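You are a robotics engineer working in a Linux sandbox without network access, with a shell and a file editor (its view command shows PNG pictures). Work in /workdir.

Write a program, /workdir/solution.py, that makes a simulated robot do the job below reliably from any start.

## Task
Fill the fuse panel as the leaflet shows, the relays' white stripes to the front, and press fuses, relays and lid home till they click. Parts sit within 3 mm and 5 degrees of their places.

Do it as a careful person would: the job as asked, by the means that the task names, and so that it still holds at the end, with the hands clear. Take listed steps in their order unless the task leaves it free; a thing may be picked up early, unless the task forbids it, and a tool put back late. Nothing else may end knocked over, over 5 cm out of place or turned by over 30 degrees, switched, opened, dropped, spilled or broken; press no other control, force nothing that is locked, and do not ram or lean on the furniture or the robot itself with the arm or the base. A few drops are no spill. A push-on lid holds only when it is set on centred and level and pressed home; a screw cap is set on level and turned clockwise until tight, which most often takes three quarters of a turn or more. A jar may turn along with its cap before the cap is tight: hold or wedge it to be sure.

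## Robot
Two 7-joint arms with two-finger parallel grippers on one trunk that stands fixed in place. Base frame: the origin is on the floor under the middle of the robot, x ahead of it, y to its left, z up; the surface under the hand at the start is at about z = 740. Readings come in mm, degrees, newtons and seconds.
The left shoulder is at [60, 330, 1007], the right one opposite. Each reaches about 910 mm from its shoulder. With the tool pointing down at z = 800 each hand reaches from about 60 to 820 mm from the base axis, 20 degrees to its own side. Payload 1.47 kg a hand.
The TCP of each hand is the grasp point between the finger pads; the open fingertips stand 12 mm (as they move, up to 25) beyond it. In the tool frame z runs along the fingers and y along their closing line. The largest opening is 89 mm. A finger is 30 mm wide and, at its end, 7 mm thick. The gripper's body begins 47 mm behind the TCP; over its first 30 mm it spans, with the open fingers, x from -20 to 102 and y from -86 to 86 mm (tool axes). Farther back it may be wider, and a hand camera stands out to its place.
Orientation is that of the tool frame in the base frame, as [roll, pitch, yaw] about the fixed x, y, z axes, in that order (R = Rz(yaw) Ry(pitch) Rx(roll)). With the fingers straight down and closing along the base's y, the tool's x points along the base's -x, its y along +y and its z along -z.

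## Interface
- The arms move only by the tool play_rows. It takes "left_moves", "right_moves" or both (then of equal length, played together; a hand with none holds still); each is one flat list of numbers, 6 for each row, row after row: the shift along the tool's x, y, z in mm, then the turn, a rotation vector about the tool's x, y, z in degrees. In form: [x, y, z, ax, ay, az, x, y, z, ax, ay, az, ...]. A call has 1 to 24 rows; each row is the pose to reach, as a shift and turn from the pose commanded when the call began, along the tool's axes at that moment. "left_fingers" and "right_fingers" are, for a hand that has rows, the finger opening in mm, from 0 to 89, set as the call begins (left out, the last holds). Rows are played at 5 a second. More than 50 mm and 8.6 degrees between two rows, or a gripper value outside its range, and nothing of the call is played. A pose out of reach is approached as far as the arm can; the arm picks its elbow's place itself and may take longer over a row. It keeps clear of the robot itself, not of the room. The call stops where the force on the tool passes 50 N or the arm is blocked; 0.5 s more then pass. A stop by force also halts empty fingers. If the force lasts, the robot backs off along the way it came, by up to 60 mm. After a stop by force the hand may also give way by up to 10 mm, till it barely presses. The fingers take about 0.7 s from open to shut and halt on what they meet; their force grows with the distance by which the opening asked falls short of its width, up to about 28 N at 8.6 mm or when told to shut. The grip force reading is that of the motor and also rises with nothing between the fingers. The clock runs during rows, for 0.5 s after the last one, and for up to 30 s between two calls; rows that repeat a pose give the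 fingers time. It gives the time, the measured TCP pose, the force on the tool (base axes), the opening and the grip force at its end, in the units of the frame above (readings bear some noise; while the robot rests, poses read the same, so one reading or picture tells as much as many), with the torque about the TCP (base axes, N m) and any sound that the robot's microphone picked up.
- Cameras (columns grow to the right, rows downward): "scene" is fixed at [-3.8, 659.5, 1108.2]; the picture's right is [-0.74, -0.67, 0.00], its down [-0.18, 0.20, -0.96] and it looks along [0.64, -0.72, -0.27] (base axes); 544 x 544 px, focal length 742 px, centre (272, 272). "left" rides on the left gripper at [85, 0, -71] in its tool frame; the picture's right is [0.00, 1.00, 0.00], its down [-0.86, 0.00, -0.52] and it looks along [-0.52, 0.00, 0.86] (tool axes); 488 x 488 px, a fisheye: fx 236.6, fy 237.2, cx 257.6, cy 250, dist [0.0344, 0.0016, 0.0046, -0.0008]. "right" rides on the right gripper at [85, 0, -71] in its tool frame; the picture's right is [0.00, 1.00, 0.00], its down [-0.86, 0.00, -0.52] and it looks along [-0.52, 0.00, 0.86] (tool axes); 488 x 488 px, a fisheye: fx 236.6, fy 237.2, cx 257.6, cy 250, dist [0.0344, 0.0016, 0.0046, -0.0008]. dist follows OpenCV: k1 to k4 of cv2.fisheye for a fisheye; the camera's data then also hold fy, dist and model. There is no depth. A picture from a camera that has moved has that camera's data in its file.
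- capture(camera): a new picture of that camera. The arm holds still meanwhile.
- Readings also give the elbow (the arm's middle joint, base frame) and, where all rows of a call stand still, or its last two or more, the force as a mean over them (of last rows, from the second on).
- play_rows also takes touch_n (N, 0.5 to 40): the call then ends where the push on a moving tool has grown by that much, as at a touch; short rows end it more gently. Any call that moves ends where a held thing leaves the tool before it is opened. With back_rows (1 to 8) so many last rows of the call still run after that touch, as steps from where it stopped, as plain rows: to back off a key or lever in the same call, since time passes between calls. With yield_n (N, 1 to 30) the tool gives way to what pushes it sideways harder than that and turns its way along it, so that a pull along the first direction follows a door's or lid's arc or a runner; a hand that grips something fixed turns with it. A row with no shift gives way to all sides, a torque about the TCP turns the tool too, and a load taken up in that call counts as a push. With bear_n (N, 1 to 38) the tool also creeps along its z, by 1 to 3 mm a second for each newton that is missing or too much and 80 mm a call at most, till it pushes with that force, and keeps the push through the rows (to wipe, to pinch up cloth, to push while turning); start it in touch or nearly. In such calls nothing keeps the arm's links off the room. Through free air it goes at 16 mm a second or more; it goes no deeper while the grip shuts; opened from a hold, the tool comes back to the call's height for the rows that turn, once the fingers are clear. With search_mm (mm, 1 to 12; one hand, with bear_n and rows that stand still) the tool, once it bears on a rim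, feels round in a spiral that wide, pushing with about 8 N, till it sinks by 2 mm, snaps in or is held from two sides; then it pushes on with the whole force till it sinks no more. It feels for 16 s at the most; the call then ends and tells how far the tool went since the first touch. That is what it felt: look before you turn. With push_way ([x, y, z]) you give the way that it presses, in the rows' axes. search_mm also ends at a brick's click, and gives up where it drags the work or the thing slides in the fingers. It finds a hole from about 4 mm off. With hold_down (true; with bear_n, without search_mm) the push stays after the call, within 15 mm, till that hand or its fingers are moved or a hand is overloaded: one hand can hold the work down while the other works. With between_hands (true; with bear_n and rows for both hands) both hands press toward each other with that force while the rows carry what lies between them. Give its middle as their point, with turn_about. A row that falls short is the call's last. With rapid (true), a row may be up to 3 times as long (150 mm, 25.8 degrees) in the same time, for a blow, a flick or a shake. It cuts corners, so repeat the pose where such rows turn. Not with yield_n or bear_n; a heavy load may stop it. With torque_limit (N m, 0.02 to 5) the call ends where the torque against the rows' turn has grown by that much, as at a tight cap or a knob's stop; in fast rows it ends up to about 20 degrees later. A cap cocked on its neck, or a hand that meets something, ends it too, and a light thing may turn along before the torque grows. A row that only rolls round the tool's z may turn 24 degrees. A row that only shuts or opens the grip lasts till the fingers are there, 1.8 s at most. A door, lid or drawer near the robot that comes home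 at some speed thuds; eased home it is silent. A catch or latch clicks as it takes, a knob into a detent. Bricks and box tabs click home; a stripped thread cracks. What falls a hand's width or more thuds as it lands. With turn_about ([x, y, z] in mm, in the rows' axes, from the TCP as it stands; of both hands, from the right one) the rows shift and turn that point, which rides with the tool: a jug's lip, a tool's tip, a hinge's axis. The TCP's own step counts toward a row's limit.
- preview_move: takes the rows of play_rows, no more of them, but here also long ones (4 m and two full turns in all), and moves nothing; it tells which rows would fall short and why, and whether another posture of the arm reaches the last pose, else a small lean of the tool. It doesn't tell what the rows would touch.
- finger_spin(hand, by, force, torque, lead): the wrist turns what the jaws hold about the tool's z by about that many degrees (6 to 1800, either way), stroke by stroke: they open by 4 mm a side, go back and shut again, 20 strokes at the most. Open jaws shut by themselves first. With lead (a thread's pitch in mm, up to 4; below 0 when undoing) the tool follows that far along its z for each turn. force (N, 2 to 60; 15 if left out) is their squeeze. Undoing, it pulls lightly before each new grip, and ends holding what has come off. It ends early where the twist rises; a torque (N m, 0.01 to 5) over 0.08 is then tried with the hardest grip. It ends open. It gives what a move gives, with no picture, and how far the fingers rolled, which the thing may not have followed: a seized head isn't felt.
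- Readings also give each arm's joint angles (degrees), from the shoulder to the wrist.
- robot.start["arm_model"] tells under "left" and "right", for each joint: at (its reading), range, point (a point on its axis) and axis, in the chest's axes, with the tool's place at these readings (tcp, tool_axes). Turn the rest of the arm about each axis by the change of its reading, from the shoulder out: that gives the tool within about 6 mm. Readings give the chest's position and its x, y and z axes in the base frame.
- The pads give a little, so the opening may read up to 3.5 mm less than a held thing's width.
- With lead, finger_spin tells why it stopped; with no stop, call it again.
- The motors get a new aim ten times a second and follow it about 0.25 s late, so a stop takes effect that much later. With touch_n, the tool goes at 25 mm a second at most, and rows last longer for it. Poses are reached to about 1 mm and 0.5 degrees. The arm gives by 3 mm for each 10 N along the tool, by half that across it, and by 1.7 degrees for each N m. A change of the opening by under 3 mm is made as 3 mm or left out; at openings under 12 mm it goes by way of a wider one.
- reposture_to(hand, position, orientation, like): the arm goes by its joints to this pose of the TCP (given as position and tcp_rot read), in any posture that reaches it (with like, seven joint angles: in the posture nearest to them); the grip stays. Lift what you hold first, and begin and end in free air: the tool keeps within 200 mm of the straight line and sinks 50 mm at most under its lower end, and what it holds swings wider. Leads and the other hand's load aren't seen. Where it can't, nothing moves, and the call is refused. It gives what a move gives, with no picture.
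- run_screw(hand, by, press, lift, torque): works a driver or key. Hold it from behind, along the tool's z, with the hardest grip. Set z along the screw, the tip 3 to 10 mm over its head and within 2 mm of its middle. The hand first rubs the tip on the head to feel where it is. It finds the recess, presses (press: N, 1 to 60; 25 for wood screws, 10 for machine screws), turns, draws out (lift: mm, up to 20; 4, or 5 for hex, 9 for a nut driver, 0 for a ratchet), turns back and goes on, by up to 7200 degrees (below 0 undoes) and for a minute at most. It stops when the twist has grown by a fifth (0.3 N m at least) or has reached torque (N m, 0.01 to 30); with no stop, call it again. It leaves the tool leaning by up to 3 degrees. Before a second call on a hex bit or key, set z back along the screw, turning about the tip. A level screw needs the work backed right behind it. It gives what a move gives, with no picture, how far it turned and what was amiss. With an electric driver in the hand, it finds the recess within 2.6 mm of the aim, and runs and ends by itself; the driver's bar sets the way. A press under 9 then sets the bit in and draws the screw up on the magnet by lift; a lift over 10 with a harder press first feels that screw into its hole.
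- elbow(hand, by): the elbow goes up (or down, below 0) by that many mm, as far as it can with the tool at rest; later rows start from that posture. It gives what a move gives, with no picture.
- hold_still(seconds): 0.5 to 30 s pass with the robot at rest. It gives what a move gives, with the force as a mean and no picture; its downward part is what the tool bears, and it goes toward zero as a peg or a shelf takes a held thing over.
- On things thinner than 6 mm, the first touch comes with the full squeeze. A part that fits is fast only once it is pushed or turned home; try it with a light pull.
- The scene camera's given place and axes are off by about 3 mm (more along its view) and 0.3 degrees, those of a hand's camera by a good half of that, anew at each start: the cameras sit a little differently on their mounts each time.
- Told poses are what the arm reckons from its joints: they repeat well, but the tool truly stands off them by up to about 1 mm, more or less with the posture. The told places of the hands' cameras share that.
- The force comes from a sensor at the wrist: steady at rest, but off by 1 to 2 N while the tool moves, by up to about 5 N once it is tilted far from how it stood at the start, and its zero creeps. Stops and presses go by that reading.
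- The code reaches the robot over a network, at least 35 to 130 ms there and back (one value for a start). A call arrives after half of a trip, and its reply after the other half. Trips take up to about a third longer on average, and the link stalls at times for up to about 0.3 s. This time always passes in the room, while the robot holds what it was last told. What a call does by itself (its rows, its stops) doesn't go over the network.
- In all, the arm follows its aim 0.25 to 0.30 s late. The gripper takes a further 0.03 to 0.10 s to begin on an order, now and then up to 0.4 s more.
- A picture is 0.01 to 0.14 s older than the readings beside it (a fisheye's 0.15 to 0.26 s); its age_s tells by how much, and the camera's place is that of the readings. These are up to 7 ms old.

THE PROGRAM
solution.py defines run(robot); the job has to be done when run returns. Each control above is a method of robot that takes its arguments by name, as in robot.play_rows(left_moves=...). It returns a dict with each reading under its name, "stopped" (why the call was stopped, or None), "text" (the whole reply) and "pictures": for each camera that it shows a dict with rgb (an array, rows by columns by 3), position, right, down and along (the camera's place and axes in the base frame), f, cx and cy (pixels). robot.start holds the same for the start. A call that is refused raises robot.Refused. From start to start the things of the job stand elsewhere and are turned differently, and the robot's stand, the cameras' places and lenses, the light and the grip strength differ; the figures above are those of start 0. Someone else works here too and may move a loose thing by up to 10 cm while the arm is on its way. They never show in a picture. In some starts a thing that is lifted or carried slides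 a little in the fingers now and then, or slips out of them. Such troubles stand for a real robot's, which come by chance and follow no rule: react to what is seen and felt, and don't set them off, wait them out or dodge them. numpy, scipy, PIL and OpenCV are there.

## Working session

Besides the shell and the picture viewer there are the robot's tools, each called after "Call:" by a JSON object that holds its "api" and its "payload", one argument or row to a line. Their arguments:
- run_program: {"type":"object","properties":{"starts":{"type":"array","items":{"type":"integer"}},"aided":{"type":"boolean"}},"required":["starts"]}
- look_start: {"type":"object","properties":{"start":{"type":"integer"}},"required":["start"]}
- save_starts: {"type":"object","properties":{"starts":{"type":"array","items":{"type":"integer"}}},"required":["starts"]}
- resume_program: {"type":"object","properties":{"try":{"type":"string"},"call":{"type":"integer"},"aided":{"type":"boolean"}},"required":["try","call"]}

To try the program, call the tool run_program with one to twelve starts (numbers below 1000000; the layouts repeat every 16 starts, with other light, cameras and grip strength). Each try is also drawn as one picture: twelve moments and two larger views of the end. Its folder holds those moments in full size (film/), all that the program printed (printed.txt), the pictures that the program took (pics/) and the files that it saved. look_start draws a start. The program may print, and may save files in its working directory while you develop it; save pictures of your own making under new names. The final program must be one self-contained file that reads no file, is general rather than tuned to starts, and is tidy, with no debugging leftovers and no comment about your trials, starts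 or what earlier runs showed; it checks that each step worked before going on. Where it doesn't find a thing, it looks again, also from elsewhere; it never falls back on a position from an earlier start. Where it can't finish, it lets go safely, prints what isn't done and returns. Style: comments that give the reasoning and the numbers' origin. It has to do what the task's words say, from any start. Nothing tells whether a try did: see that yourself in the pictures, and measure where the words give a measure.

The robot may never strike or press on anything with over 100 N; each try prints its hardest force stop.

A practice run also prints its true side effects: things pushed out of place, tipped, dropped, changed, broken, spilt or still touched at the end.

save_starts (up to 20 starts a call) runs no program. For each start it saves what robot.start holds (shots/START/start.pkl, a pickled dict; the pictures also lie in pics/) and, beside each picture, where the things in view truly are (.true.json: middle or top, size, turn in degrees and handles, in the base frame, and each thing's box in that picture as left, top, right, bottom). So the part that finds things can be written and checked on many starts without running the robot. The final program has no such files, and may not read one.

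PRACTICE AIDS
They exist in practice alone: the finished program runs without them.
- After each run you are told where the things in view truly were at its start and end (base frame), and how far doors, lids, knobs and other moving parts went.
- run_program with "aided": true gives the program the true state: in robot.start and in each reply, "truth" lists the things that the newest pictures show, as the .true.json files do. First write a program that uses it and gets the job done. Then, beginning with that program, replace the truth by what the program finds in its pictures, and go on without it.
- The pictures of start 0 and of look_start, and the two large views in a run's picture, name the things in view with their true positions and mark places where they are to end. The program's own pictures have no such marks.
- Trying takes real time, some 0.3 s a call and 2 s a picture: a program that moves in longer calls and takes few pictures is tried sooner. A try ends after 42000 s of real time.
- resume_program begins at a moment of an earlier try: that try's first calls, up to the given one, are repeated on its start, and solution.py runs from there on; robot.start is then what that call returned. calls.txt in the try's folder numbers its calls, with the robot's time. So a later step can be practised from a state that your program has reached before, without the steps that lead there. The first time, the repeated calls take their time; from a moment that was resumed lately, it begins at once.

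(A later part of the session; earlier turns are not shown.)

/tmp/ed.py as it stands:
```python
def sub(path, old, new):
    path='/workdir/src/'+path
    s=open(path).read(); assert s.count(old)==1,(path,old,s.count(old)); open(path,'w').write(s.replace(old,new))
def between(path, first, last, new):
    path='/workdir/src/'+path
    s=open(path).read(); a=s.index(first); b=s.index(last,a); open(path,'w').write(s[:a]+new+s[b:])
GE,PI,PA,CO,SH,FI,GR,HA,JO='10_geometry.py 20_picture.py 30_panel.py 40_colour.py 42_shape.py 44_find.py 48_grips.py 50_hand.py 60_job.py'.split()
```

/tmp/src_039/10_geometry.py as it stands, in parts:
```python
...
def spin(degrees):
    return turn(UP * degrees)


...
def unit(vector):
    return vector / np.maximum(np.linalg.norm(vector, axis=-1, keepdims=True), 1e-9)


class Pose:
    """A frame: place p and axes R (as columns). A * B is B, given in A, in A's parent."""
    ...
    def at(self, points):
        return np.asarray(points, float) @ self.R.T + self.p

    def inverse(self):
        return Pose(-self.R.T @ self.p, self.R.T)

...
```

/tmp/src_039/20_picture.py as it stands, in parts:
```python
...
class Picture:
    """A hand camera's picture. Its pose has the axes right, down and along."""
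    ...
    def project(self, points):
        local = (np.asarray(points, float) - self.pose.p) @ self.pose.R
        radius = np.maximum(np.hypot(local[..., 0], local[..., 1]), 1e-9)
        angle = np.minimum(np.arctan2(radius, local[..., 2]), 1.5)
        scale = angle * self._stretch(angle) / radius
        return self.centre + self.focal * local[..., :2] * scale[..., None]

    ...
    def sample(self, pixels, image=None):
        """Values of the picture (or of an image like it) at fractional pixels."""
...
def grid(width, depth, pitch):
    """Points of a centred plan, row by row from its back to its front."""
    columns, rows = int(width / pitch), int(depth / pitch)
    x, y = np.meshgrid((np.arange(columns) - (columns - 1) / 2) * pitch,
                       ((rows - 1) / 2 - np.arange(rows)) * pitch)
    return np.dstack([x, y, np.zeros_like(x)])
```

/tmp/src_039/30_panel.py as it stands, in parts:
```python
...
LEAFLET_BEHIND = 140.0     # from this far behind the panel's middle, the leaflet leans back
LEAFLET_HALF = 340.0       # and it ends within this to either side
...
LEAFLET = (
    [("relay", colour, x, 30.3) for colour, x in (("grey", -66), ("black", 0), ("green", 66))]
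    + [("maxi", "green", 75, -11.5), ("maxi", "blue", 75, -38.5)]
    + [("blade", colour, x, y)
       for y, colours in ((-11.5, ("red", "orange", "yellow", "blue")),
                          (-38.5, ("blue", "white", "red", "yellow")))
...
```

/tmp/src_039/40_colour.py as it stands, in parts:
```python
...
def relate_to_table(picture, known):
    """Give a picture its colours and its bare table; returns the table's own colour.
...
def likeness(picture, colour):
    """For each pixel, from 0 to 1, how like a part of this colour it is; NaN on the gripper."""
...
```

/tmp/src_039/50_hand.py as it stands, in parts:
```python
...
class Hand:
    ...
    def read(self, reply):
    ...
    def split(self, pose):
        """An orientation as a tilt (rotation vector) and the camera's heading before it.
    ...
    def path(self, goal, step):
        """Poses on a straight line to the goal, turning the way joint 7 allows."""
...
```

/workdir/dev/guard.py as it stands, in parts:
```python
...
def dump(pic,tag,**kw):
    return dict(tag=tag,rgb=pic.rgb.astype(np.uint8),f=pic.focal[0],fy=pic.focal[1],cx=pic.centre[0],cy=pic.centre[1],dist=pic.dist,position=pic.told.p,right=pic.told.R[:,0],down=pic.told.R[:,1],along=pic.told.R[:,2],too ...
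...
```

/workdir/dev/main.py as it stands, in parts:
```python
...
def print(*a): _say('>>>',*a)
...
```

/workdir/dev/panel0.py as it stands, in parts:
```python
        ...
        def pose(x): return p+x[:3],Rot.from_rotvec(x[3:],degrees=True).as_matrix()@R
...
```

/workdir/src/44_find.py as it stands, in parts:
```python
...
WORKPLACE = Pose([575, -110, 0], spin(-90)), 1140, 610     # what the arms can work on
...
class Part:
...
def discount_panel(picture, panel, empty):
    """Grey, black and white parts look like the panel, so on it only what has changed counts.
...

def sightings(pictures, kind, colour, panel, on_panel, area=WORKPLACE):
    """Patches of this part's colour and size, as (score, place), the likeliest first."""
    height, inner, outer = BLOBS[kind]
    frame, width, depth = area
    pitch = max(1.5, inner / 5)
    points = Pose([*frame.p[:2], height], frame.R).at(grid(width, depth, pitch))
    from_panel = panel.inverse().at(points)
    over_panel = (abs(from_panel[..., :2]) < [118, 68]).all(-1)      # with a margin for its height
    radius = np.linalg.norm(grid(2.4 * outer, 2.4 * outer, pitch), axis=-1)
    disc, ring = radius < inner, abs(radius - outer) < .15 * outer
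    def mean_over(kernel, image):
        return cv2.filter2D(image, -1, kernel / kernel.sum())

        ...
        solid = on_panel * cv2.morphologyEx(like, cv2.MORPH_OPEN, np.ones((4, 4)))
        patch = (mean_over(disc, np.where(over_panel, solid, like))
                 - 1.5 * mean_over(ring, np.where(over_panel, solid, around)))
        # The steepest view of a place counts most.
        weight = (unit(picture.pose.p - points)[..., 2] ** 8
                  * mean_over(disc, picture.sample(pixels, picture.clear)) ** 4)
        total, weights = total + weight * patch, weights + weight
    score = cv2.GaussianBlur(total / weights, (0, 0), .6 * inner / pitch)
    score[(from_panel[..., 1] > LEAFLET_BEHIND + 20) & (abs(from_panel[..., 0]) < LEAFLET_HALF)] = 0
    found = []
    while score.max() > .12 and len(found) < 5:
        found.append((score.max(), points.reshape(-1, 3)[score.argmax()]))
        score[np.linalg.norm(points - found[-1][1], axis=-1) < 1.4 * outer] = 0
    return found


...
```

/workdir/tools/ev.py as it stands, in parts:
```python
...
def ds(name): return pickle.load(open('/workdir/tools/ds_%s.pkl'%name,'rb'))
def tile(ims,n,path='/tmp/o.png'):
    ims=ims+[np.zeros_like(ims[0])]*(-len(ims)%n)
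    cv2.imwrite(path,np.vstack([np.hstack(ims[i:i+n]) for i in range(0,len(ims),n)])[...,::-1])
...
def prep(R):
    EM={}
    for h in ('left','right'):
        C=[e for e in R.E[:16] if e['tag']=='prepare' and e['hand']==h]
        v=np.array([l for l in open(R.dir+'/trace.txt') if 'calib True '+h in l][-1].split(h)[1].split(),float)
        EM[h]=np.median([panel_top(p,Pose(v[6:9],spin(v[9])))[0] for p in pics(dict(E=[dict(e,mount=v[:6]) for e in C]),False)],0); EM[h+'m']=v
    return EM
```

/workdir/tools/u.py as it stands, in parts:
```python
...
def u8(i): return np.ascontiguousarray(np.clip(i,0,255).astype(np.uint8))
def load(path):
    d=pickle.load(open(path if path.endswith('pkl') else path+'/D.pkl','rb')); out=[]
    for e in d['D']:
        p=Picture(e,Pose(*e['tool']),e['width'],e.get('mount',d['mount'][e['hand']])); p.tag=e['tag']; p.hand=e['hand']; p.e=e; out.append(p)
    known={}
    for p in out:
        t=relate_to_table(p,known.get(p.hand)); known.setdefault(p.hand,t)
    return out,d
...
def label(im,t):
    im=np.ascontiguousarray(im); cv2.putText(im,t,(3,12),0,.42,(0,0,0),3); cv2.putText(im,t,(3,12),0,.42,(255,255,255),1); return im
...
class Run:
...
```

```bash
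cd /workdir && ls; ls shots | head -40; ls runs | tail -50; cat tools/u.py; cat tools/ev.py; cat /tmp/ed.py
```

```text
__pycache__
dev
mk.sh
pics
runs
shots
solution.py
src
start0
tools
view
0
1
10
11
12
13
14
15
2
3
4
5
6
7
8
9
031_start5
031_start6
032_start0
032_start3
032_start5
032_start9
033_start9
034_start1
034_start2
034_start4
034_start6
034_start7
034_start8
035_start10
035_start11
035_start13
035_start14
035_start15
035_start4
036_start100
036_start101
036_start102
036_start103
036_start104
036_start105
036_start106
036_start107
037_start0
038_start200
038_start201
038_start202
038_start203
038_start204
038_start205
038_start206
038_start207
039_start300
039_start301
039_start302
039_start303
039_start304
039_start305
039_start306
039_start307
040_start320
040_start323
040_start326
040_start327
040_start330
040_start331
import sys,glob,pickle; sys.path.insert(0,'/workdir/tools')
from sheet import sheet
for _f in sorted(glob.glob('/workdir/src/*.py')): exec(compile(open(_f).read(),_f,'exec'))
np.set_printoptions(precision=3,suppress=True,linewidth=200)
def up(i,k): return cv2.resize(i,None,fx=k,fy=k,interpolation=cv2.INTER_CUBIC)
def gam(i,g=0.6): return (255*(np.clip(i,0,255)/255.)**g).astype(np.uint8)
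def u8(i): return np.ascontiguousarray(np.clip(i,0,255).astype(np.uint8))
def load(path):
    d=pickle.load(open(path if path.endswith('pkl') else path+'/D.pkl','rb')); out=[]
    for e in d['D']:
        p=Picture(e,Pose(*e['tool']),e['width'],e.get('mount',d['mount'][e['hand']])); p.tag=e['tag']; p.hand=e['hand']; p.e=e; out.append(p)
    known={}
    for p in out:
        t=relate_to_table(p,known.get(p.hand)); known.setdefault(p.hand,t)
    return out,d
RUNS=sorted(glob.glob('/workdir/runs/015_*'))+['/workdir/runs/014_start9']
def overlay(p,shape,poses,k=5,r=32,cols=((255,255,0),(0,255,255),(255,0,255))):
    c=p.project(poses[0].at(shape.middle)); c=np.clip(c.round().astype(int),r,488-r)
    im=np.ascontiguousarray(gam(up(p.rgb[c[1]-r:c[1]+r,c[0]-r:c[0]+r],k),.75))
    for pose,col in zip(poses,cols):
        eye=pose.inverse().at(p.pose.p)
        for a,b in shape.ends:
            if not shape.shows((a+b)/2,eye): continue
            X=a+np.linspace(0,1,7)[:,None]*(b-a); u=(p.project(pose.at(X))-(c-r)+.5)*k-.5
            for q in u: cv2.circle(im,tuple(int(v*16) for v in q),12,col,-1,cv2.LINE_AA,4)
    return im
def label(im,t):
    im=np.ascontiguousarray(im); cv2.putText(im,t,(3,12),0,.42,(0,0,0),3); cv2.putText(im,t,(3,12),0,.42,(255,255,255),1); return im
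def _all(path):
    out=[]
    with open(path,'rb') as f:
        while True:
            try: out.append(pickle.load(f))
            except EOFError: return out
class Run:
    def __init__(s,n):
        s.dir=glob.glob('/workdir/runs/%s*'%n)[0]; s.E=_all(s.dir+'/P.pkl'); s.S=_all(s.dir+'/S.pkl')
    def __getitem__(s,k):
        e=dict(s.E[k]); e['rgb']=cv2.imdecode(np.frombuffer(e['rgb'],np.uint8),1)
        p=Picture(e,Pose(*e['tool']),e['width'],e['mount']); relate_to_table(p,e['table']); p.e=e; p.k=k; p.tag=e['tag']; return p
    def fits(s,k): return [(w,Pose(*a),Pose(*b),sc) for kk,w,a,b,sc in s.S if kk==k]
    def ks(s,tag): return [k for k,e in enumerate(s.E) if e['tag'].endswith(tag)]
COL=dict(red=(255,0,0),blue=(0,80,255),green=(0,255,0),yellow=(255,255,0),orange=(255,128,0),grey=(110,110,110),white=(145,145,145))
def paint(p):
    o=np.zeros_like(p.rgb)
    for c,v in COL.items(): o+=np.nan_to_num(likeness(p,c))[...,None]*v
    o[p.clear<.5]=p.rgb[p.clear<.5]*[1,.5,1]+[30,0,30]
    return u8(o)
exec(open('/workdir/tools/u.py').read())
import time,os
def pics(c,full=True):
    P=[]
    for e in c['E']:
        e=dict(e); e['rgb']=cv2.imdecode(np.frombuffer(e['rgb'],np.uint8),1)
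        p=Picture(e,Pose(*e['tool']),e['width'],e['mount']); relate_to_table(p,e['table']); p.e=e; P.append(p)
        if full:
            pn=Pose(*e['panel']); discount_panel(p,pn,c['empty'])
            for kind,colour,x,y in (LEAFLET[:LEAFLET.index(tuple(e["step"]))] if e["step"][0]!="lid" else LEAFLET[:c.get("seated",0)]): p.hide(Part(kind,colour,pn*Pose([x,y,GRIPS[kind].seat])).hull(2))
    return P
def cen(part): return part.pose.at(UP*(part.shape.height-part.shape.pins)/2)
def tilt(part): return np.degrees(np.arccos(np.clip(part.pose.R[2,2],-1,1)))
def ds(name): return pickle.load(open('/workdir/tools/ds_%s.pkl'%name,'rb'))
def tile(ims,n,path='/tmp/o.png'):
    ims=ims+[np.zeros_like(ims[0])]*(-len(ims)%n)
    cv2.imwrite(path,np.vstack([np.hstack(ims[i:i+n]) for i in range(0,len(ims),n)])[...,::-1])
if __name__=='__main__' and len(sys.argv)>1:
    D=ds(sys.argv[1]); idx=[int(a) for a in sys.argv[2].split(',')] if len(sys.argv)>2 else range(len(D)); ims=[]; bad=0; t0=time.time()
    for i in idx:
        c=D[i]; P=pics(c); pn=Pose(*P[0].e['panel']); t=c['t']
        if c['spot'] is None:
            S=sightings(P[:1],c['kind'],c['colour'],pn,True,(Pose(t['centre'],spin(-90)),320,320)); print([(round(float(a),2),(b-t['centre'])[:2].round()) for a,b in S]); c['spot']=min(S,key=lambda s:np.linalg.norm(s[1]-t['centre']))[1]
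        sure,part=examine(P,c['kind'],c['colour'],c['spot'],pn)
        ok=(sure>.5 and np.linalg.norm(cen(part)-t['centre'])<3.5 and abs(tilt(part)-t['tilt'])<12) if t else sure<.14
        bad+=not ok
        if ok and 'V' in os.environ: print('   ok',i,c['kind'],t and t['tilt'],'%.2f'%sure)
        if not ok or len(sys.argv)>2:
            print(i,c['run'][-3:],c['colour'],c['kind'],'sure %.2f'%sure,'pn',pn.inverse().at(part.middle).round(),'tilt %.0f'%tilt(part),*(['true',t['tilt'],t['centre'][2],'err',(cen(part)-t['centre']).round(1)] if t else []),getattr(part,'note',''))
            ims+=[label(overlay(p,part.shape,[part.pose],k=3,r=30),'%d'%i) for p in (P+P)[:3]]
    print('bad',bad,'of',len(idx),'%.0fs'%(time.time()-t0))
    if ims: tile(ims[:108],9)
def prep(R):
    EM={}
    for h in ('left','right'):
        C=[e for e in R.E[:16] if e['tag']=='prepare' and e['hand']==h]
        v=np.array([l for l in open(R.dir+'/trace.txt') if 'calib True '+h in l][-1].split(h)[1].split(),float)
        EM[h]=np.median([panel_top(p,Pose(v[6:9],spin(v[9])))[0] for p in pics(dict(E=[dict(e,mount=v[:6]) for e in C]),False)],0); EM[h+'m']=v
    return EM
def sub(path, old, new):
    path='/workdir/src/'+path
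    s=open(path).read(); assert s.count(old)==1,(path,old,s.count(old)); open(path,'w').write(s.replace(old,new))
def between(path, first, last, new):
    path='/workdir/src/'+path
    s=open(path).read(); a=s.index(first); b=s.index(last,a); open(path,'w').write(s[:a]+new+s[b:])
GE,PI,PA,CO,SH,FI,GR,HA,JO='10_geometry.py 20_picture.py 30_panel.py 40_colour.py 42_shape.py 44_find.py 48_grips.py 50_hand.py 60_job.py'.split()
```

```bash
cd /workdir; ls shots/0 shots/0/pics; python3 - <<'E'
import json,glob,numpy as np
for s in range(16):
    T={}
    for f in glob.glob(f'shots/{s}/**/*.true.json',recursive=True):
        d=json.load(open(f)); L=d if isinstance(d,list) else d.get('things',d)
        for t in L: T[(t['name'],tuple(np.round(t['centre'])))]=t
    if s==0: print([ (k,t.get('size'),t.get('yaw')) for k,t in T.items()])
    pn=[t for t in T.values() if t['name'].startswith('fuse panel') or t['name']=='panel']
    print(s,[(t['name'],t['centre']) for t in T.values() if not any(w in t['name'] for w in ('blade','maxi','relay'))])
E
```

```text
shots/0:
pics
start.pkl

shots/0/pics:
000_left.json
000_left.png
000_left.true.json
000_right.json
000_right.png
000_right.true.json
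000_scene.json
000_scene.png
000_scene.true.json
[(('grey relay', (np.float64(468.0), np.float64(-312.0), np.float64(759.0))), [28.0, 28.0, 38.0], -98.0), (('black relay', (np.float64(576.0), np.float64(-398.0), np.float64(754.0))), [28.0, 28.0, 38.0], 116.0), (('green relay', (np.float64(446.0), np.float64(-157.0), np.float64(759.0))), [28.0, 28.0, 38.0], -120.0), (('green maxi fuse', (np.float64(696.0), np.float64(168.0), np.float64(764.0))), [29.0, 9.0, 34.0], -122.0), (('blue maxi fuse', (np.float64(728.0), np.float64(219.0), np.float64(764.0))), [29.0, 9.0, 34.0], -122.0), (('red blade fuse', (np.float64(567.0), np.float64(234.0), np.float64(757.0))), [19.0, 5.0, 19.0], -82.0), (('orange blade fuse', (np.float64(529.0), np.float64(182.0), np.float64(757.0))), [19.0, 5.0, 19.0], -82.0), (('yellow blade fuse', (np.float64(579.0), np.float64(143.0), np.float64(757.0))), [19.0, 5.0, 19.0], -82.0), (('blue blade fuse', (np.float64(517.0), np.float64(273.0), np.float64(757.0))), [19.0, 5.0, 19.0], -82.0), (('blue blade fuse', (np.float64(573.0), np.float64(188.0), np.float64(757.0))), [19.0, 5.0, 19.0], -82.0), (('white blade fuse', (np.float64(536.0), np.float64(137.0), np.float64(757.0))), [19.0, 5.0, 19.0], -82.0), (('red blade fuse', (np.float64(523.0), np.float64(228.0), np.float64(757.0))), [19.0, 5.0, 19.0], -82.0), (('yellow blade fuse', (np.float64(560.0), np.float64(279.0), np.float64(757.0))), [19.0, 5.0, 19.0], -82.0), (('panel lid', (np.float64(714.0), np.float64(-313.0), np.float64(772.0))), [217.0, 119.0, 64.0], -92.0), (('long fuse holder', (np.float64(548.0), np.float64(208.0), np.float64(747.0))), [190.0, 84.0, 14.0], -82.0), (('short fuse holder', (np.float64(712.0), np.float64(194.0), np.float64(750.0))), [130.0, 40.0, 20.0], -122.0)]
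0 [('panel lid', [714.0, -313.0, 772.0]), ('long fuse holder', [548.0, 208.0, 747.0]), ('short fuse holder', [712.0, 194.0, 750.0])]
1 [('panel lid', [781.0, -336.0, 772.0]), ('long fuse holder', [607.0, 175.0, 747.0])]
2 [('panel lid', [658.0, -505.0, 772.0]), ('long fuse holder', [510.0, 25.0, 747.0]), ('short fuse holder', [784.0, 60.0, 750.0])]
3 [('panel lid', [708.0, -272.0, 772.0]), ('long fuse holder', [518.0, 189.0, 747.0])]
4 [('panel lid', [719.0, -295.0, 772.0]), ('long fuse holder', [569.0, 168.0, 747.0])]
5 [('panel lid', [784.0, -288.0, 772.0]), ('long fuse holder', [620.0, 202.0, 747.0])]
6 [('panel lid', [714.0, -343.0, 772.0]), ('long fuse holder', [586.0, 185.0, 747.0])]
7 [('panel lid', [652.0, -334.0, 772.0]), ('long fuse holder', [501.0, 241.0, 747.0]), ('short fuse holder', [662.0, 176.0, 750.0])]
8 [('panel lid', [699.0, -419.0, 772.0]), ('long fuse holder', [516.0, 138.0, 747.0]), ('short fuse holder', [728.0, 97.0, 750.0])]
9 [('panel lid', [768.0, -441.0, 772.0]), ('long fuse holder', [616.0, 143.0, 747.0]), ('short fuse holder', [741.0, 192.0, 750.0])]
10 [('panel lid', [716.0, -285.0, 772.0]), ('long fuse holder', [553.0, 149.0, 747.0]), ('short fuse holder', [683.0, 262.0, 750.0])]
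11 [('panel lid', [692.0, -354.0, 772.0]), ('long fuse holder', [486.0, 114.0, 747.0])]
12 [('panel lid', [748.0, -508.0, 772.0]), ('long fuse holder', [586.0, 98.0, 747.0]), ('short fuse holder', [805.0, 62.0, 750.0])]
13 [('panel lid', [761.0, -362.0, 772.0]), ('long fuse holder', [570.0, 169.0, 747.0])]
14 [('panel lid', [686.0, -327.0, 772.0]), ('long fuse holder', [576.0, 258.0, 747.0])]
15 [('panel lid', [716.0, -316.0, 772.0]), ('long fuse holder', [620.0, 263.0, 747.0])]
```

```bash
cd /workdir && cat > /tmp/ov.py <<'E'
__name__='x'; exec(open('/workdir/tools/ev.py').read())
import re
runs={}
for d in sorted(glob.glob('/workdir/runs/03[689]_*')+glob.glob('/workdir/runs/040_*')):
    s=int(d.split('start')[1]); runs[s%16]=os.path.basename(d)
print(runs)
OV={}
for L,name in sorted(runs.items()):
    R=Run(name); EM=prep(R)
    v=EM['rightm']; pn=Pose(v[6:9],spin(v[9]))
    E=[dict(e,mount=EM[e['hand']+'m'][:6]) for e in R.E[:6] if e['tag'].endswith('survey')]
    T={}
    for e in R.E[:14]:
        for t in e['truth'] or []: T[(t['name'],tuple(np.round(t['centre'])))]=t
    OV[L]=dict(name=name,E=E,EM=EM,panel=(pn.p,pn.R),T=list(T.values()))
    print(L,name,len(E),pn.p.round(),len(T))
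pickle.dump(OV,open('/workdir/tools/ds_ov.pkl','wb'))
E
python3 /tmp/ov.py
```

```text
{4: '036_start100', 5: '036_start101', 6: '040_start326', 7: '040_start327', 8: '038_start200', 9: '038_start201', 10: '040_start330', 11: '040_start331', 12: '039_start300', 13: '039_start301', 14: '039_start302', 15: '039_start303', 0: '040_start320', 1: '039_start305', 2: '039_start306', 3: '040_start323'}
0 040_start320 4 [640. -30. 776.] 17
1 039_start305 4 [689. -81. 776.] 16
2 039_start306 4 [ 639. -180.  776.] 17
3 040_start323 4 [689. -30. 776.] 17
4 036_start100 4 [689. -31. 776.] 17
5 036_start101 4 [690. -30. 776.] 16
6 040_start326 4 [639. -80. 776.] 17
7 040_start327 4 [639. -30. 776.] 17
8 038_start200 4 [ 640. -129.  776.] 17
9 038_start201 4 [ 690. -130.  776.] 17
10 040_start330 4 [689. -30. 776.] 17
11 040_start331 4 [639. -80. 776.] 17
12 039_start300 4 [ 689. -180.  776.] 17
13 039_start301 4 [640. -80. 776.] 16
14 039_start302 4 [638. -29. 776.] 17
15 039_start303 4 [689. -30. 776.] 17
```

```bash
cd /workdir && cat > /tmp/ov2.py <<'E'
__name__='x'; exec(open('/workdir/tools/ev.py').read())
OV=ds('ov')
def ovpics(c):
    P=[]
    for e in c['E']:
        e=dict(e); e['rgb']=cv2.imdecode(np.frombuffer(e['rgb'],np.uint8),1)
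        p=Picture(e,Pose(*e['tool']),e['width'],e['mount']); relate_to_table(p,e['table']); p.e=e; P.append(p)
        discount_panel(p,Pose(*c['panel']),c['EM'][e['hand']])
    return P
E
cat > /tmp/ov3.py <<'E'
exec(open('/tmp/ov2.py').read())
ims=[]
for L,c in sorted(OV.items()):
    P=ovpics(c); pn=Pose(*c['panel']); fr=Pose([650,-110,760],spin(-90)); pts=fr.at(grid(1260,800,3))
    tot=0;W=1e-9
    for p in P:
        px=p.project(pts); w=(unit(p.pose.p-pts)[...,2]**16*p.sample(px,p.clear))[...,None]; tot=tot+w*p.sample(px); W=W+w
    im=u8(tot/W)
    def pix(q): l=fr.inverse().at(q); return (int(l[0]/3+210),int(133-l[1]/3))
    cv2.rectangle(im,pix(pn.at([-300,160,0])),pix(pn.at([300,600,0])),(255,0,0),1)
    cv2.rectangle(im,pix([880,460,0]),pix([270,-680,0]),(0,255,0),1)
    ims.append(label(im,str(L)))
tile(ims,4)
E
python3 /tmp/ov3.py
```

```text
(no output)
```

View /tmp/o.png

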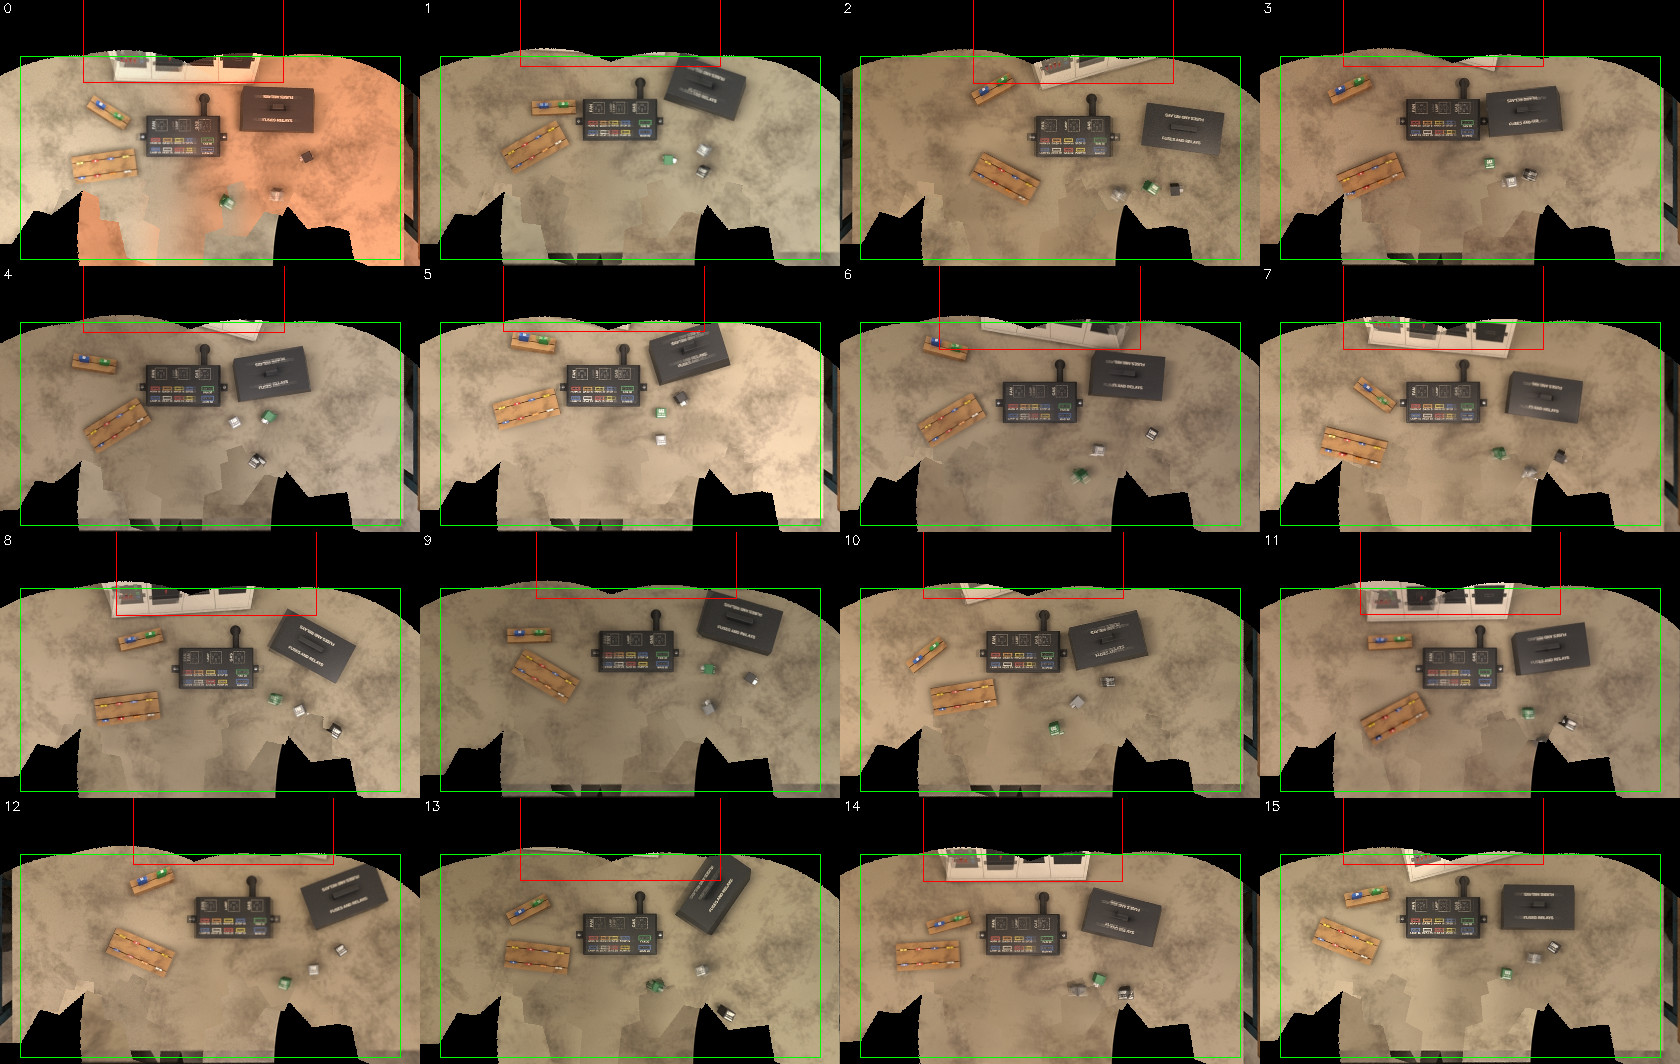

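```bash
cd /workdir && cat > /tmp/e1.py <<'E'
exec(open('/tmp/ed.py').read())
between(FI,"    total, weights = 0, 1e-3\n    for picture in pictures:\n        pixels = picture.project(points)\n        like = around","    found = []\n    while score.max()",
'''    total, table, weights = 0, 0, 1e-3
    for picture in pictures:
        pixels = picture.project(points)
        like = around = np.nan_to_num(picture.sample(pixels, likeness(picture, colour)))
        if colour == "white":                    # in the midst of grey or black it is lettering
            around = np.nan_to_num(picture.sample(pixels, likeness(picture, "grey")))
        # On the panel only solid patches count: the printed frames are 2.4 mm wide.
        solid = on_panel * cv2.morphologyEx(like, cv2.MORPH_OPEN, np.ones((4, 4)))
        patch = (mean_over(disc, np.where(over_panel, solid, like))
                 - 1.5 * mean_over(ring, np.where(over_panel, solid, around)))
        # The steepest view of a place counts most.
        clear = picture.sample(pixels, picture.clear)
        weight = unit(picture.pose.p - points)[..., 2] ** 8 * mean_over(disc, clear) ** 4
        bare, clear = (cv2.GaussianBlur(image, (0, 0), max(35, outer / 2) / pitch)
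                       for image in (picture.sample(pixels, picture.bare), clear))
        total, table, weights = total + weight * patch, table + weight * bare / (clear + 1e-3), weights + weight
    score = cv2.GaussianBlur(total / weights, (0, 0), .6 * inner / pitch)
    global DBG; DBG=(points,table/weights,from_panel)
''')
E
cp -r src /tmp/src_040; python3 /tmp/e1.py; cat > /tmp/ov4.py <<'E'
exec(open('/tmp/ov2.py').read())
kinds=sorted({(k,c) for k,c,_,_ in LEAFLET})+[('lid','black')]
for L,c in sorted(OV.items()):
    P=ovpics(c); pn=Pose(*c['panel']); out=[]
    for k,col in kinds:
        S=sightings(P,k,col,pn,False); pts,tb,fp=DBG
        T=[t for t in c['T'] if (t['name'].startswith(col+' '+k) if k!='lid' else 'lid' in t['name'])]
        for i,(s,pl) in enumerate(S):
            d=min([np.linalg.norm((pl-t['centre'])[:2]) for t in T]+[999]); q=pn.inverse().at(pl)
            b=tb.reshape(-1)[np.linalg.norm(pts.reshape(-1,3)-pl,axis=1).argmin()]
            if q[1]>110: out.append('%s%s %s %s#%d s%.2f b%.2f (%d %d)'%('' ,'TRUE' if d<40 else 'x',col,k,i,s,b,q[0],q[1]))
        if not any(min([np.linalg.norm((pl-t['centre'])[:2]) for t in T]+[999])<40 for s,pl in S): out.append('MISSING %s %s'%(col,k))
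    print(L,'; '.join(out))
E
python3 /tmp/ov4.py
```

```text
0 x red blade#0 s0.65 b0.40 (-39 231); x red blade#2 s0.54 b0.63 (-158 226); x red blade#4 s0.46 b0.72 (-185 226); x green maxi#2 s0.36 b0.54 (-125 238); x black relay#2 s0.45 b0.78 (-187 190); x green relay#2 s0.20 b0.56 (-126 238); x grey relay#2 s0.45 b0.78 (-187 190); x black lid#1 s0.51 b0.68 (-105 235); x black lid#2 s0.23 b0.30 (114 205)
1 
2 x blue blade#0 s0.81 b0.54 (-265 133); x blue blade#3 s0.17 b0.19 (-21 221); x orange blade#4 s0.20 b0.66 (-288 117); x red blade#2 s0.60 b0.22 (-54 212); x red blade#3 s0.51 b0.33 (-79 203); x white blade#1 s0.47 b0.66 (157 218); x white blade#2 s0.44 b0.73 (184 222); x white blade#3 s0.43 b0.61 (-211 174); x white blade#4 s0.42 b0.49 (-109 212); MISSING white blade; x yellow blade#2 s0.19 b0.48 (-223 151); x yellow blade#3 s0.14 b0.56 (-199 163); TRUE blue maxi#0 s0.74 b0.55 (-265 132); TRUE green maxi#1 s0.78 b0.52 (-214 160); x green maxi#2 s0.29 b0.17 (-22 227); x black relay#3 s0.49 b0.62 (-82 164); x green relay#1 s0.56 b0.54 (-214 167); x green relay#2 s0.24 b0.17 (-22 239); x grey relay#3 s0.49 b0.62 (-82 164); x black lid#1 s0.46 b0.41 (15 235)
3 x orange blade#4 s0.21 b0.66 (-229 117); x white blade#2 s0.40 b0.94 (70 172); MISSING white blade; x green relay#0 s0.63 b0.56 (-255 114)
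4 
5 x blue blade#0 s0.80 b0.50 (-237 141); x orange blade#2 s0.21 b0.61 (-154 122); x orange blade#3 s0.21 b0.44 (-208 131); x white blade#1 s0.46 b0.95 (66 172); x white blade#4 s0.39 b0.54 (-236 153); x yellow blade#2 s0.19 b0.54 (-168 122); TRUE blue maxi#0 s0.87 b0.51 (-239 138); TRUE green maxi#0 s0.88 b0.50 (-178 129); x green relay#0 s0.66 b0.49 (-180 135)
6 x blue blade#0 s0.81 b0.55 (-311 177); x white blade#3 s0.38 b0.60 (-309 188); x yellow blade#2 s0.16 b0.58 (-242 150); TRUE blue maxi#0 s0.84 b0.56 (-311 174); TRUE green maxi#0 s0.84 b0.55 (-252 159); x black relay#2 s0.53 b0.79 (-158 239); x black relay#3 s0.48 b0.91 (-28 206); x green relay#1 s0.62 b0.54 (-252 164); x grey relay#2 s0.53 b0.79 (-158 239); x grey relay#3 s0.48 b0.91 (-28 206); x black lid#1 s0.40 b0.77 (-114 235); x black lid#2 s0.20 b0.66 (105 235)
7 x red blade#1 s0.67 b0.18 (-58 228); x red blade#3 s0.56 b0.45 (-201 239); x red blade#4 s0.45 b0.33 (-174 239); x green maxi#2 s0.45 b0.28 (-141 239); x black relay#2 s0.52 b0.76 (-204 197); x green relay#2 s0.12 b0.29 (-143 239); x grey relay#2 s0.52 b0.76 (-204 197); x black lid#1 s0.50 b0.46 (-114 235); x black lid#2 s0.41 b0.42 (135 235)
8 x blue blade#3 s0.17 b0.08 (-232 213); x red blade#1 s0.68 b0.04 (-150 230); x red blade#3 s0.52 b0.21 (-268 213); x red blade#4 s0.14 b0.40 (-295 211); x green maxi#2 s0.32 b0.06 (-240 239); x black relay#4 s0.38 b0.68 (90 192); x green relay#2 s0.17 b0.06 (-237 232); x grey relay#4 s0.38 b0.68 (90 192); x black lid#1 s0.58 b0.28 (-213 235); x black lid#2 s0.42 b0.50 (26 235)
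9 
10 x white blade#3 s0.42 b0.79 (-163 151); x black relay#2 s0.51 b0.71 (-63 189); x black relay#3 s0.47 b0.76 (-160 155); x grey relay#2 s0.51 b0.71 (-63 189); x grey relay#3 s0.47 b0.76 (-160 155); x black lid#1 s0.54 b0.73 (-124 185)
11 x red blade#0 s0.83 b0.03 (-115 209); x red blade#3 s0.53 b0.19 (-235 198); x red blade#4 s0.21 b0.11 (-208 198); x white blade#4 s0.31 b0.60 (-266 147); MISSING white blade; x green maxi#2 s0.26 b0.04 (-205 219); x black relay#4 s0.36 b0.51 (-262 159); x green relay#2 s0.15 b0.04 (-207 221); x grey relay#4 s0.36 b0.51 (-262 159); x black lid#1 s0.56 b0.24 (-195 235); x black lid#2 s0.49 b0.29 (74 235)
12 x orange blade#2 s0.19 b0.49 (-235 116); x white blade#1 s0.51 b0.61 (-213 140); x white blade#3 s0.42 b0.94 (274 189); x yellow blade#2 s0.20 b0.50 (-225 119); TRUE green maxi#0 s0.85 b0.57 (-216 126); x black relay#2 s0.65 b0.95 (263 189); x green relay#0 s0.64 b0.58 (-214 132); x grey relay#2 s0.65 b0.95 (263 189)
13 x white blade#0 s0.76 b0.92 (108 239); x white blade#1 s0.64 b0.92 (75 238); MISSING white blade; x black relay#2 s0.55 b0.92 (96 238); x grey relay#2 s0.55 b0.92 (96 238)
14 x blue blade#3 s0.22 b0.07 (-149 220); x red blade#0 s0.68 b0.03 (-66 232); x red blade#1 s0.58 b0.17 (-183 222); x red blade#4 s0.18 b0.39 (-210 220); MISSING white blade; x green maxi#2 s0.26 b0.06 (-150 228); x black relay#3 s0.38 b0.54 (176 180); x green relay#2 s0.19 b0.06 (-153 240); x grey relay#3 s0.38 b0.54 (176 180); x black lid#1 s0.59 b0.30 (-124 236); x black lid#2 s0.34 b0.38 (105 216)
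15 x red blade#0 s0.55 b0.38 (-75 172); x red blade#3 s0.47 b0.27 (-51 184); x white blade#0 s0.61 b0.88 (195 189); x white blade#4 s0.39 b0.76 (-93 117); x black relay#2 s0.51 b0.61 (17 151); x black relay#3 s0.51 b0.80 (166 189); x grey relay#2 s0.51 b0.61 (17 151); x grey relay#3 s0.51 b0.80 (166 189); x black lid#1 s0.40 b0.57 (-65 165)
```

```bash
cd /workdir && cp /tmp/src_040/44_find.py src/ && cat > /tmp/e1.py <<'E'
exec(open('/tmp/ed.py').read())
sub(FI,'''    score[(from_panel[..., 1] > LEAFLET_BEHIND + 20) & (abs(from_panel[..., 0]) < LEAFLET_HALF)] = 0
''','''    by_leaflet = (from_panel[..., 1] > LEAFLET_BEHIND + 20) & (abs(from_panel[..., 0]) < LEAFLET_HALF - 40)
    score[by_leaflet] *= .5 * anywhere
''')
sub(FI,'''def sightings(pictures, kind, colour, panel, on_panel, area=WORKPLACE):
    """Patches of this part's colour and size, as (score, place), the likeliest first."""''',
'''def sightings(pictures, kind, colour, panel, anywhere, area=WORKPLACE):
    """Patches of this part's colour and size, as (score, place), the likeliest first.

    The print on the panel and in the leaflet has the parts' colours, so these two places
    count only when the part may be anywhere.
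    """''')
sub(FI,"solid = on_panel * cv2","solid = anywhere * cv2")
E
python3 /tmp/e1.py; cat > /tmp/ov4.py <<'E'
exec(open('/tmp/ov2.py').read())
kinds=sorted({(k,c) for k,c,_,_ in LEAFLET})+[('lid','black')]
for L,c in sorted(OV.items()):
    P=ovpics(c); pn=Pose(*c['panel']); out=[]
    for k,col in kinds:
        S=sightings(P,k,col,pn,False)
        T=[t for t in c['T'] if (t['name'].startswith(col+' '+k) if k!='lid' else 'lid' in t['name'])]
        ok=[(i,s) for i,(s,pl) in enumerate(S) if min([np.linalg.norm((pl-t['centre'])[:2]) for t in T]+[999])<40]
        if not ok: out.append('MISSING %s %s (%d true) %s'%(col,k,len(T),[(round(float(s),2),*pn.inverse().at(pl)[:2].round().tolist()) for s,pl in S]))
        elif ok[0][0]>0 and k!='relay' or ok[0][1]<.5: out.append('%s %s #%d %.2f'%(col,k,*ok[0]))
    print(L,'; '.join(out))
E
python3 /tmp/ov4.py
```

```text
0 blue blade #1 0.42; white blade #2 0.50; yellow blade #0 0.31; green maxi #1 0.59
1 blue blade #1 0.46; orange blade #0 0.36; white blade #1 0.48; green maxi #1 0.70
2 blue blade #1 0.53; white blade #1 0.38; green maxi #1 0.76
3 blue blade #1 0.50; white blade #4 0.34
4 blue blade #1 0.46; orange blade #2 0.21; white blade #2 0.43; green maxi #1 0.77
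5 blue blade #1 0.44; orange blade #0 0.24; white blade #0 0.47
6 blue blade #1 0.47; orange blade #1 0.27; white blade #0 0.43
7 blue blade #1 0.60; green maxi #1 0.51
8 blue blade #1 0.60; white blade #2 0.38
9 blue blade #1 0.46; orange blade #2 0.24; white blade #2 0.42; green maxi #1 0.75
10 blue blade #1 0.49; orange blade #0 0.48; white blade #2 0.43; yellow blade #0 0.41; green maxi #1 0.64
11 blue blade #1 0.61; MISSING white blade (1 true) [(0.39, 122.0, -2.0), (0.39, -242.0, -211.0), (0.38, -182.0, -126.0), (0.35, -124.0, -2.0), (0.31, -267.0, 147.0)]; grey relay #1 0.47
12 blue blade #1 0.43; orange blade #3 0.18; white blade #2 0.45; yellow blade #0 0.47
13 blue blade #1 0.43; orange blade #0 0.35; MISSING white blade (1 true) [(0.5, -221.0, -53.0), (0.46, 127.0, -169.0), (0.41, -320.0, -86.0), (0.39, -299.0, 67.0), (0.37, 123.0, -2.0)]; yellow blade #0 0.41; green maxi #1 0.68
14 blue blade #1 0.34; MISSING white blade (1 true) [(0.68, 223.0, -151.0), (0.63, -358.0, -91.0), (0.47, -265.0, -42.0), (0.45, -250.0, 33.0), (0.39, 124.0, -3.0)]; yellow blade #0 0.41; green maxi #1 0.60
15 blue blade #1 0.43; white blade #2 0.41
```

```bash
cd /workdir && for d in runs/036_* runs/038_*; do echo -n "$d: "; awk '/=====/{if(k)printf "%s:%d/%d ",k,n,s; k=substr($4,1,1) substr($5,1,2); n=0; s=0} /examine/{n++} /survey/{s++} END{printf "%s:%d/%d\n",k,n,s}' $d/trace.txt; done; grep -A8 "===== blade white" runs/036_start107/trace.txt | cut -c1-200; grep -A8 "===== blade white" runs/038_start206/trace.txt | cut -c1-200
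```

```text
runs/036_start100: rgr:1/0 rbl:1/0 rgr:4/0 mgr:1/0 mbl:1/0 bre:1/0 bor:1/0 bye:1/0 bbl:1/0 bbl:1/0 bwh:1/0 bre:1/0 bye:1/0 lbl:1/0
runs/036_start101: rgr:3/0 rbl:3/0 rgr:2/0 mgr:1/0 mbl:1/0 bre:1/0 bor:1/0 bye:1/0 bbl:1/0 bbl:1/0 bwh:1/0 bre:1/0 bye:1/0 lbl:1/0
runs/036_start102: rgr:2/0 rbl:1/0 rgr:1/0 mgr:1/0 mbl:1/0 bre:1/0 bor:1/0 bye:1/0 bbl:1/0 bbl:1/0 bwh:1/0 bre:1/0 bye:1/0 lbl:1/0
runs/036_start103: rgr:1/0 rbl:2/0 rgr:1/0 mgr:1/0 mbl:2/0 bre:1/0 bor:1/0 bye:1/0 bbl:1/0 bbl:1/0 bwh:1/0 bre:1/0 bye:1/0 lbl:1/0
runs/036_start104: rgr:1/0 rbl:1/0 rgr:1/0 mgr:54/9
runs/036_start105: rgr:3/0 rbl:3/0 rgr:4/0 mgr:1/0 mbl:1/0 bre:1/0 bor:2/0 bye:1/0 bbl:1/0 bbl:1/0 bwh:1/0 bre:1/0 bye:1/0 lbl:1/0
runs/036_start106: rgr:5/0 rbl:1/0 rgr:1/0 mgr:1/0 mbl:1/0 bre:1/0 bor:1/0 bye:1/0 bbl:1/0 bbl:1/0 bwh:3/0 bre:1/0 bye:1/0 lbl:1/0
runs/036_start107: rgr:45/3
runs/038_start200: rgr:37/3 rbl:3/0 rgr:2/0 mgr:4/0 mbl:2/0 bre:2/0 bor:5/0 bye:9/0 bbl:3/0 bbl:3/0 bwh:4/0 bre:4/0 bye:3/0 lbl:1/0
runs/038_start201: rgr:6/0 rbl:47/6 rgr:11/0 mgr:22/1 mbl:2/0 bre:22/2 bor:20/0
runs/038_start202: rgr:5/0 rbl:7/1 rgr:7/0 mgr:3/0 mbl:2/0 bre:20/1 bor:2/0 bye:16/2 bbl:2/0 bbl:2/0 bwh:2/0 bre:34/3 bye:6/1 lbl:1/0
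runs/038_start203: rgr:127/11 rbl:5/0 rgr:6/0 mgr:40/8 mbl:3/0 bre:2/0 bor:91/11
runs/038_start204: rgr:140/13 rbl:13/0 rgr:8/0 mgr:7/1 mbl:137/14
runs/038_start205: rgr:28/2 rbl:179/14 rgr:8/0 mgr:18/0
runs/038_start206: rgr:22/1 rbl:6/0 rgr:5/2 mgr:36/8 mbl:232/20
runs/038_start207: rgr:149/19 rbl:3/0 rgr:5/0 mgr:2/0 mbl:6/0 bre:2/0 bor:20/1 bye:5/0 bbl:3/1 bbl:4/0 bwh:2/0 bre:6/0
```

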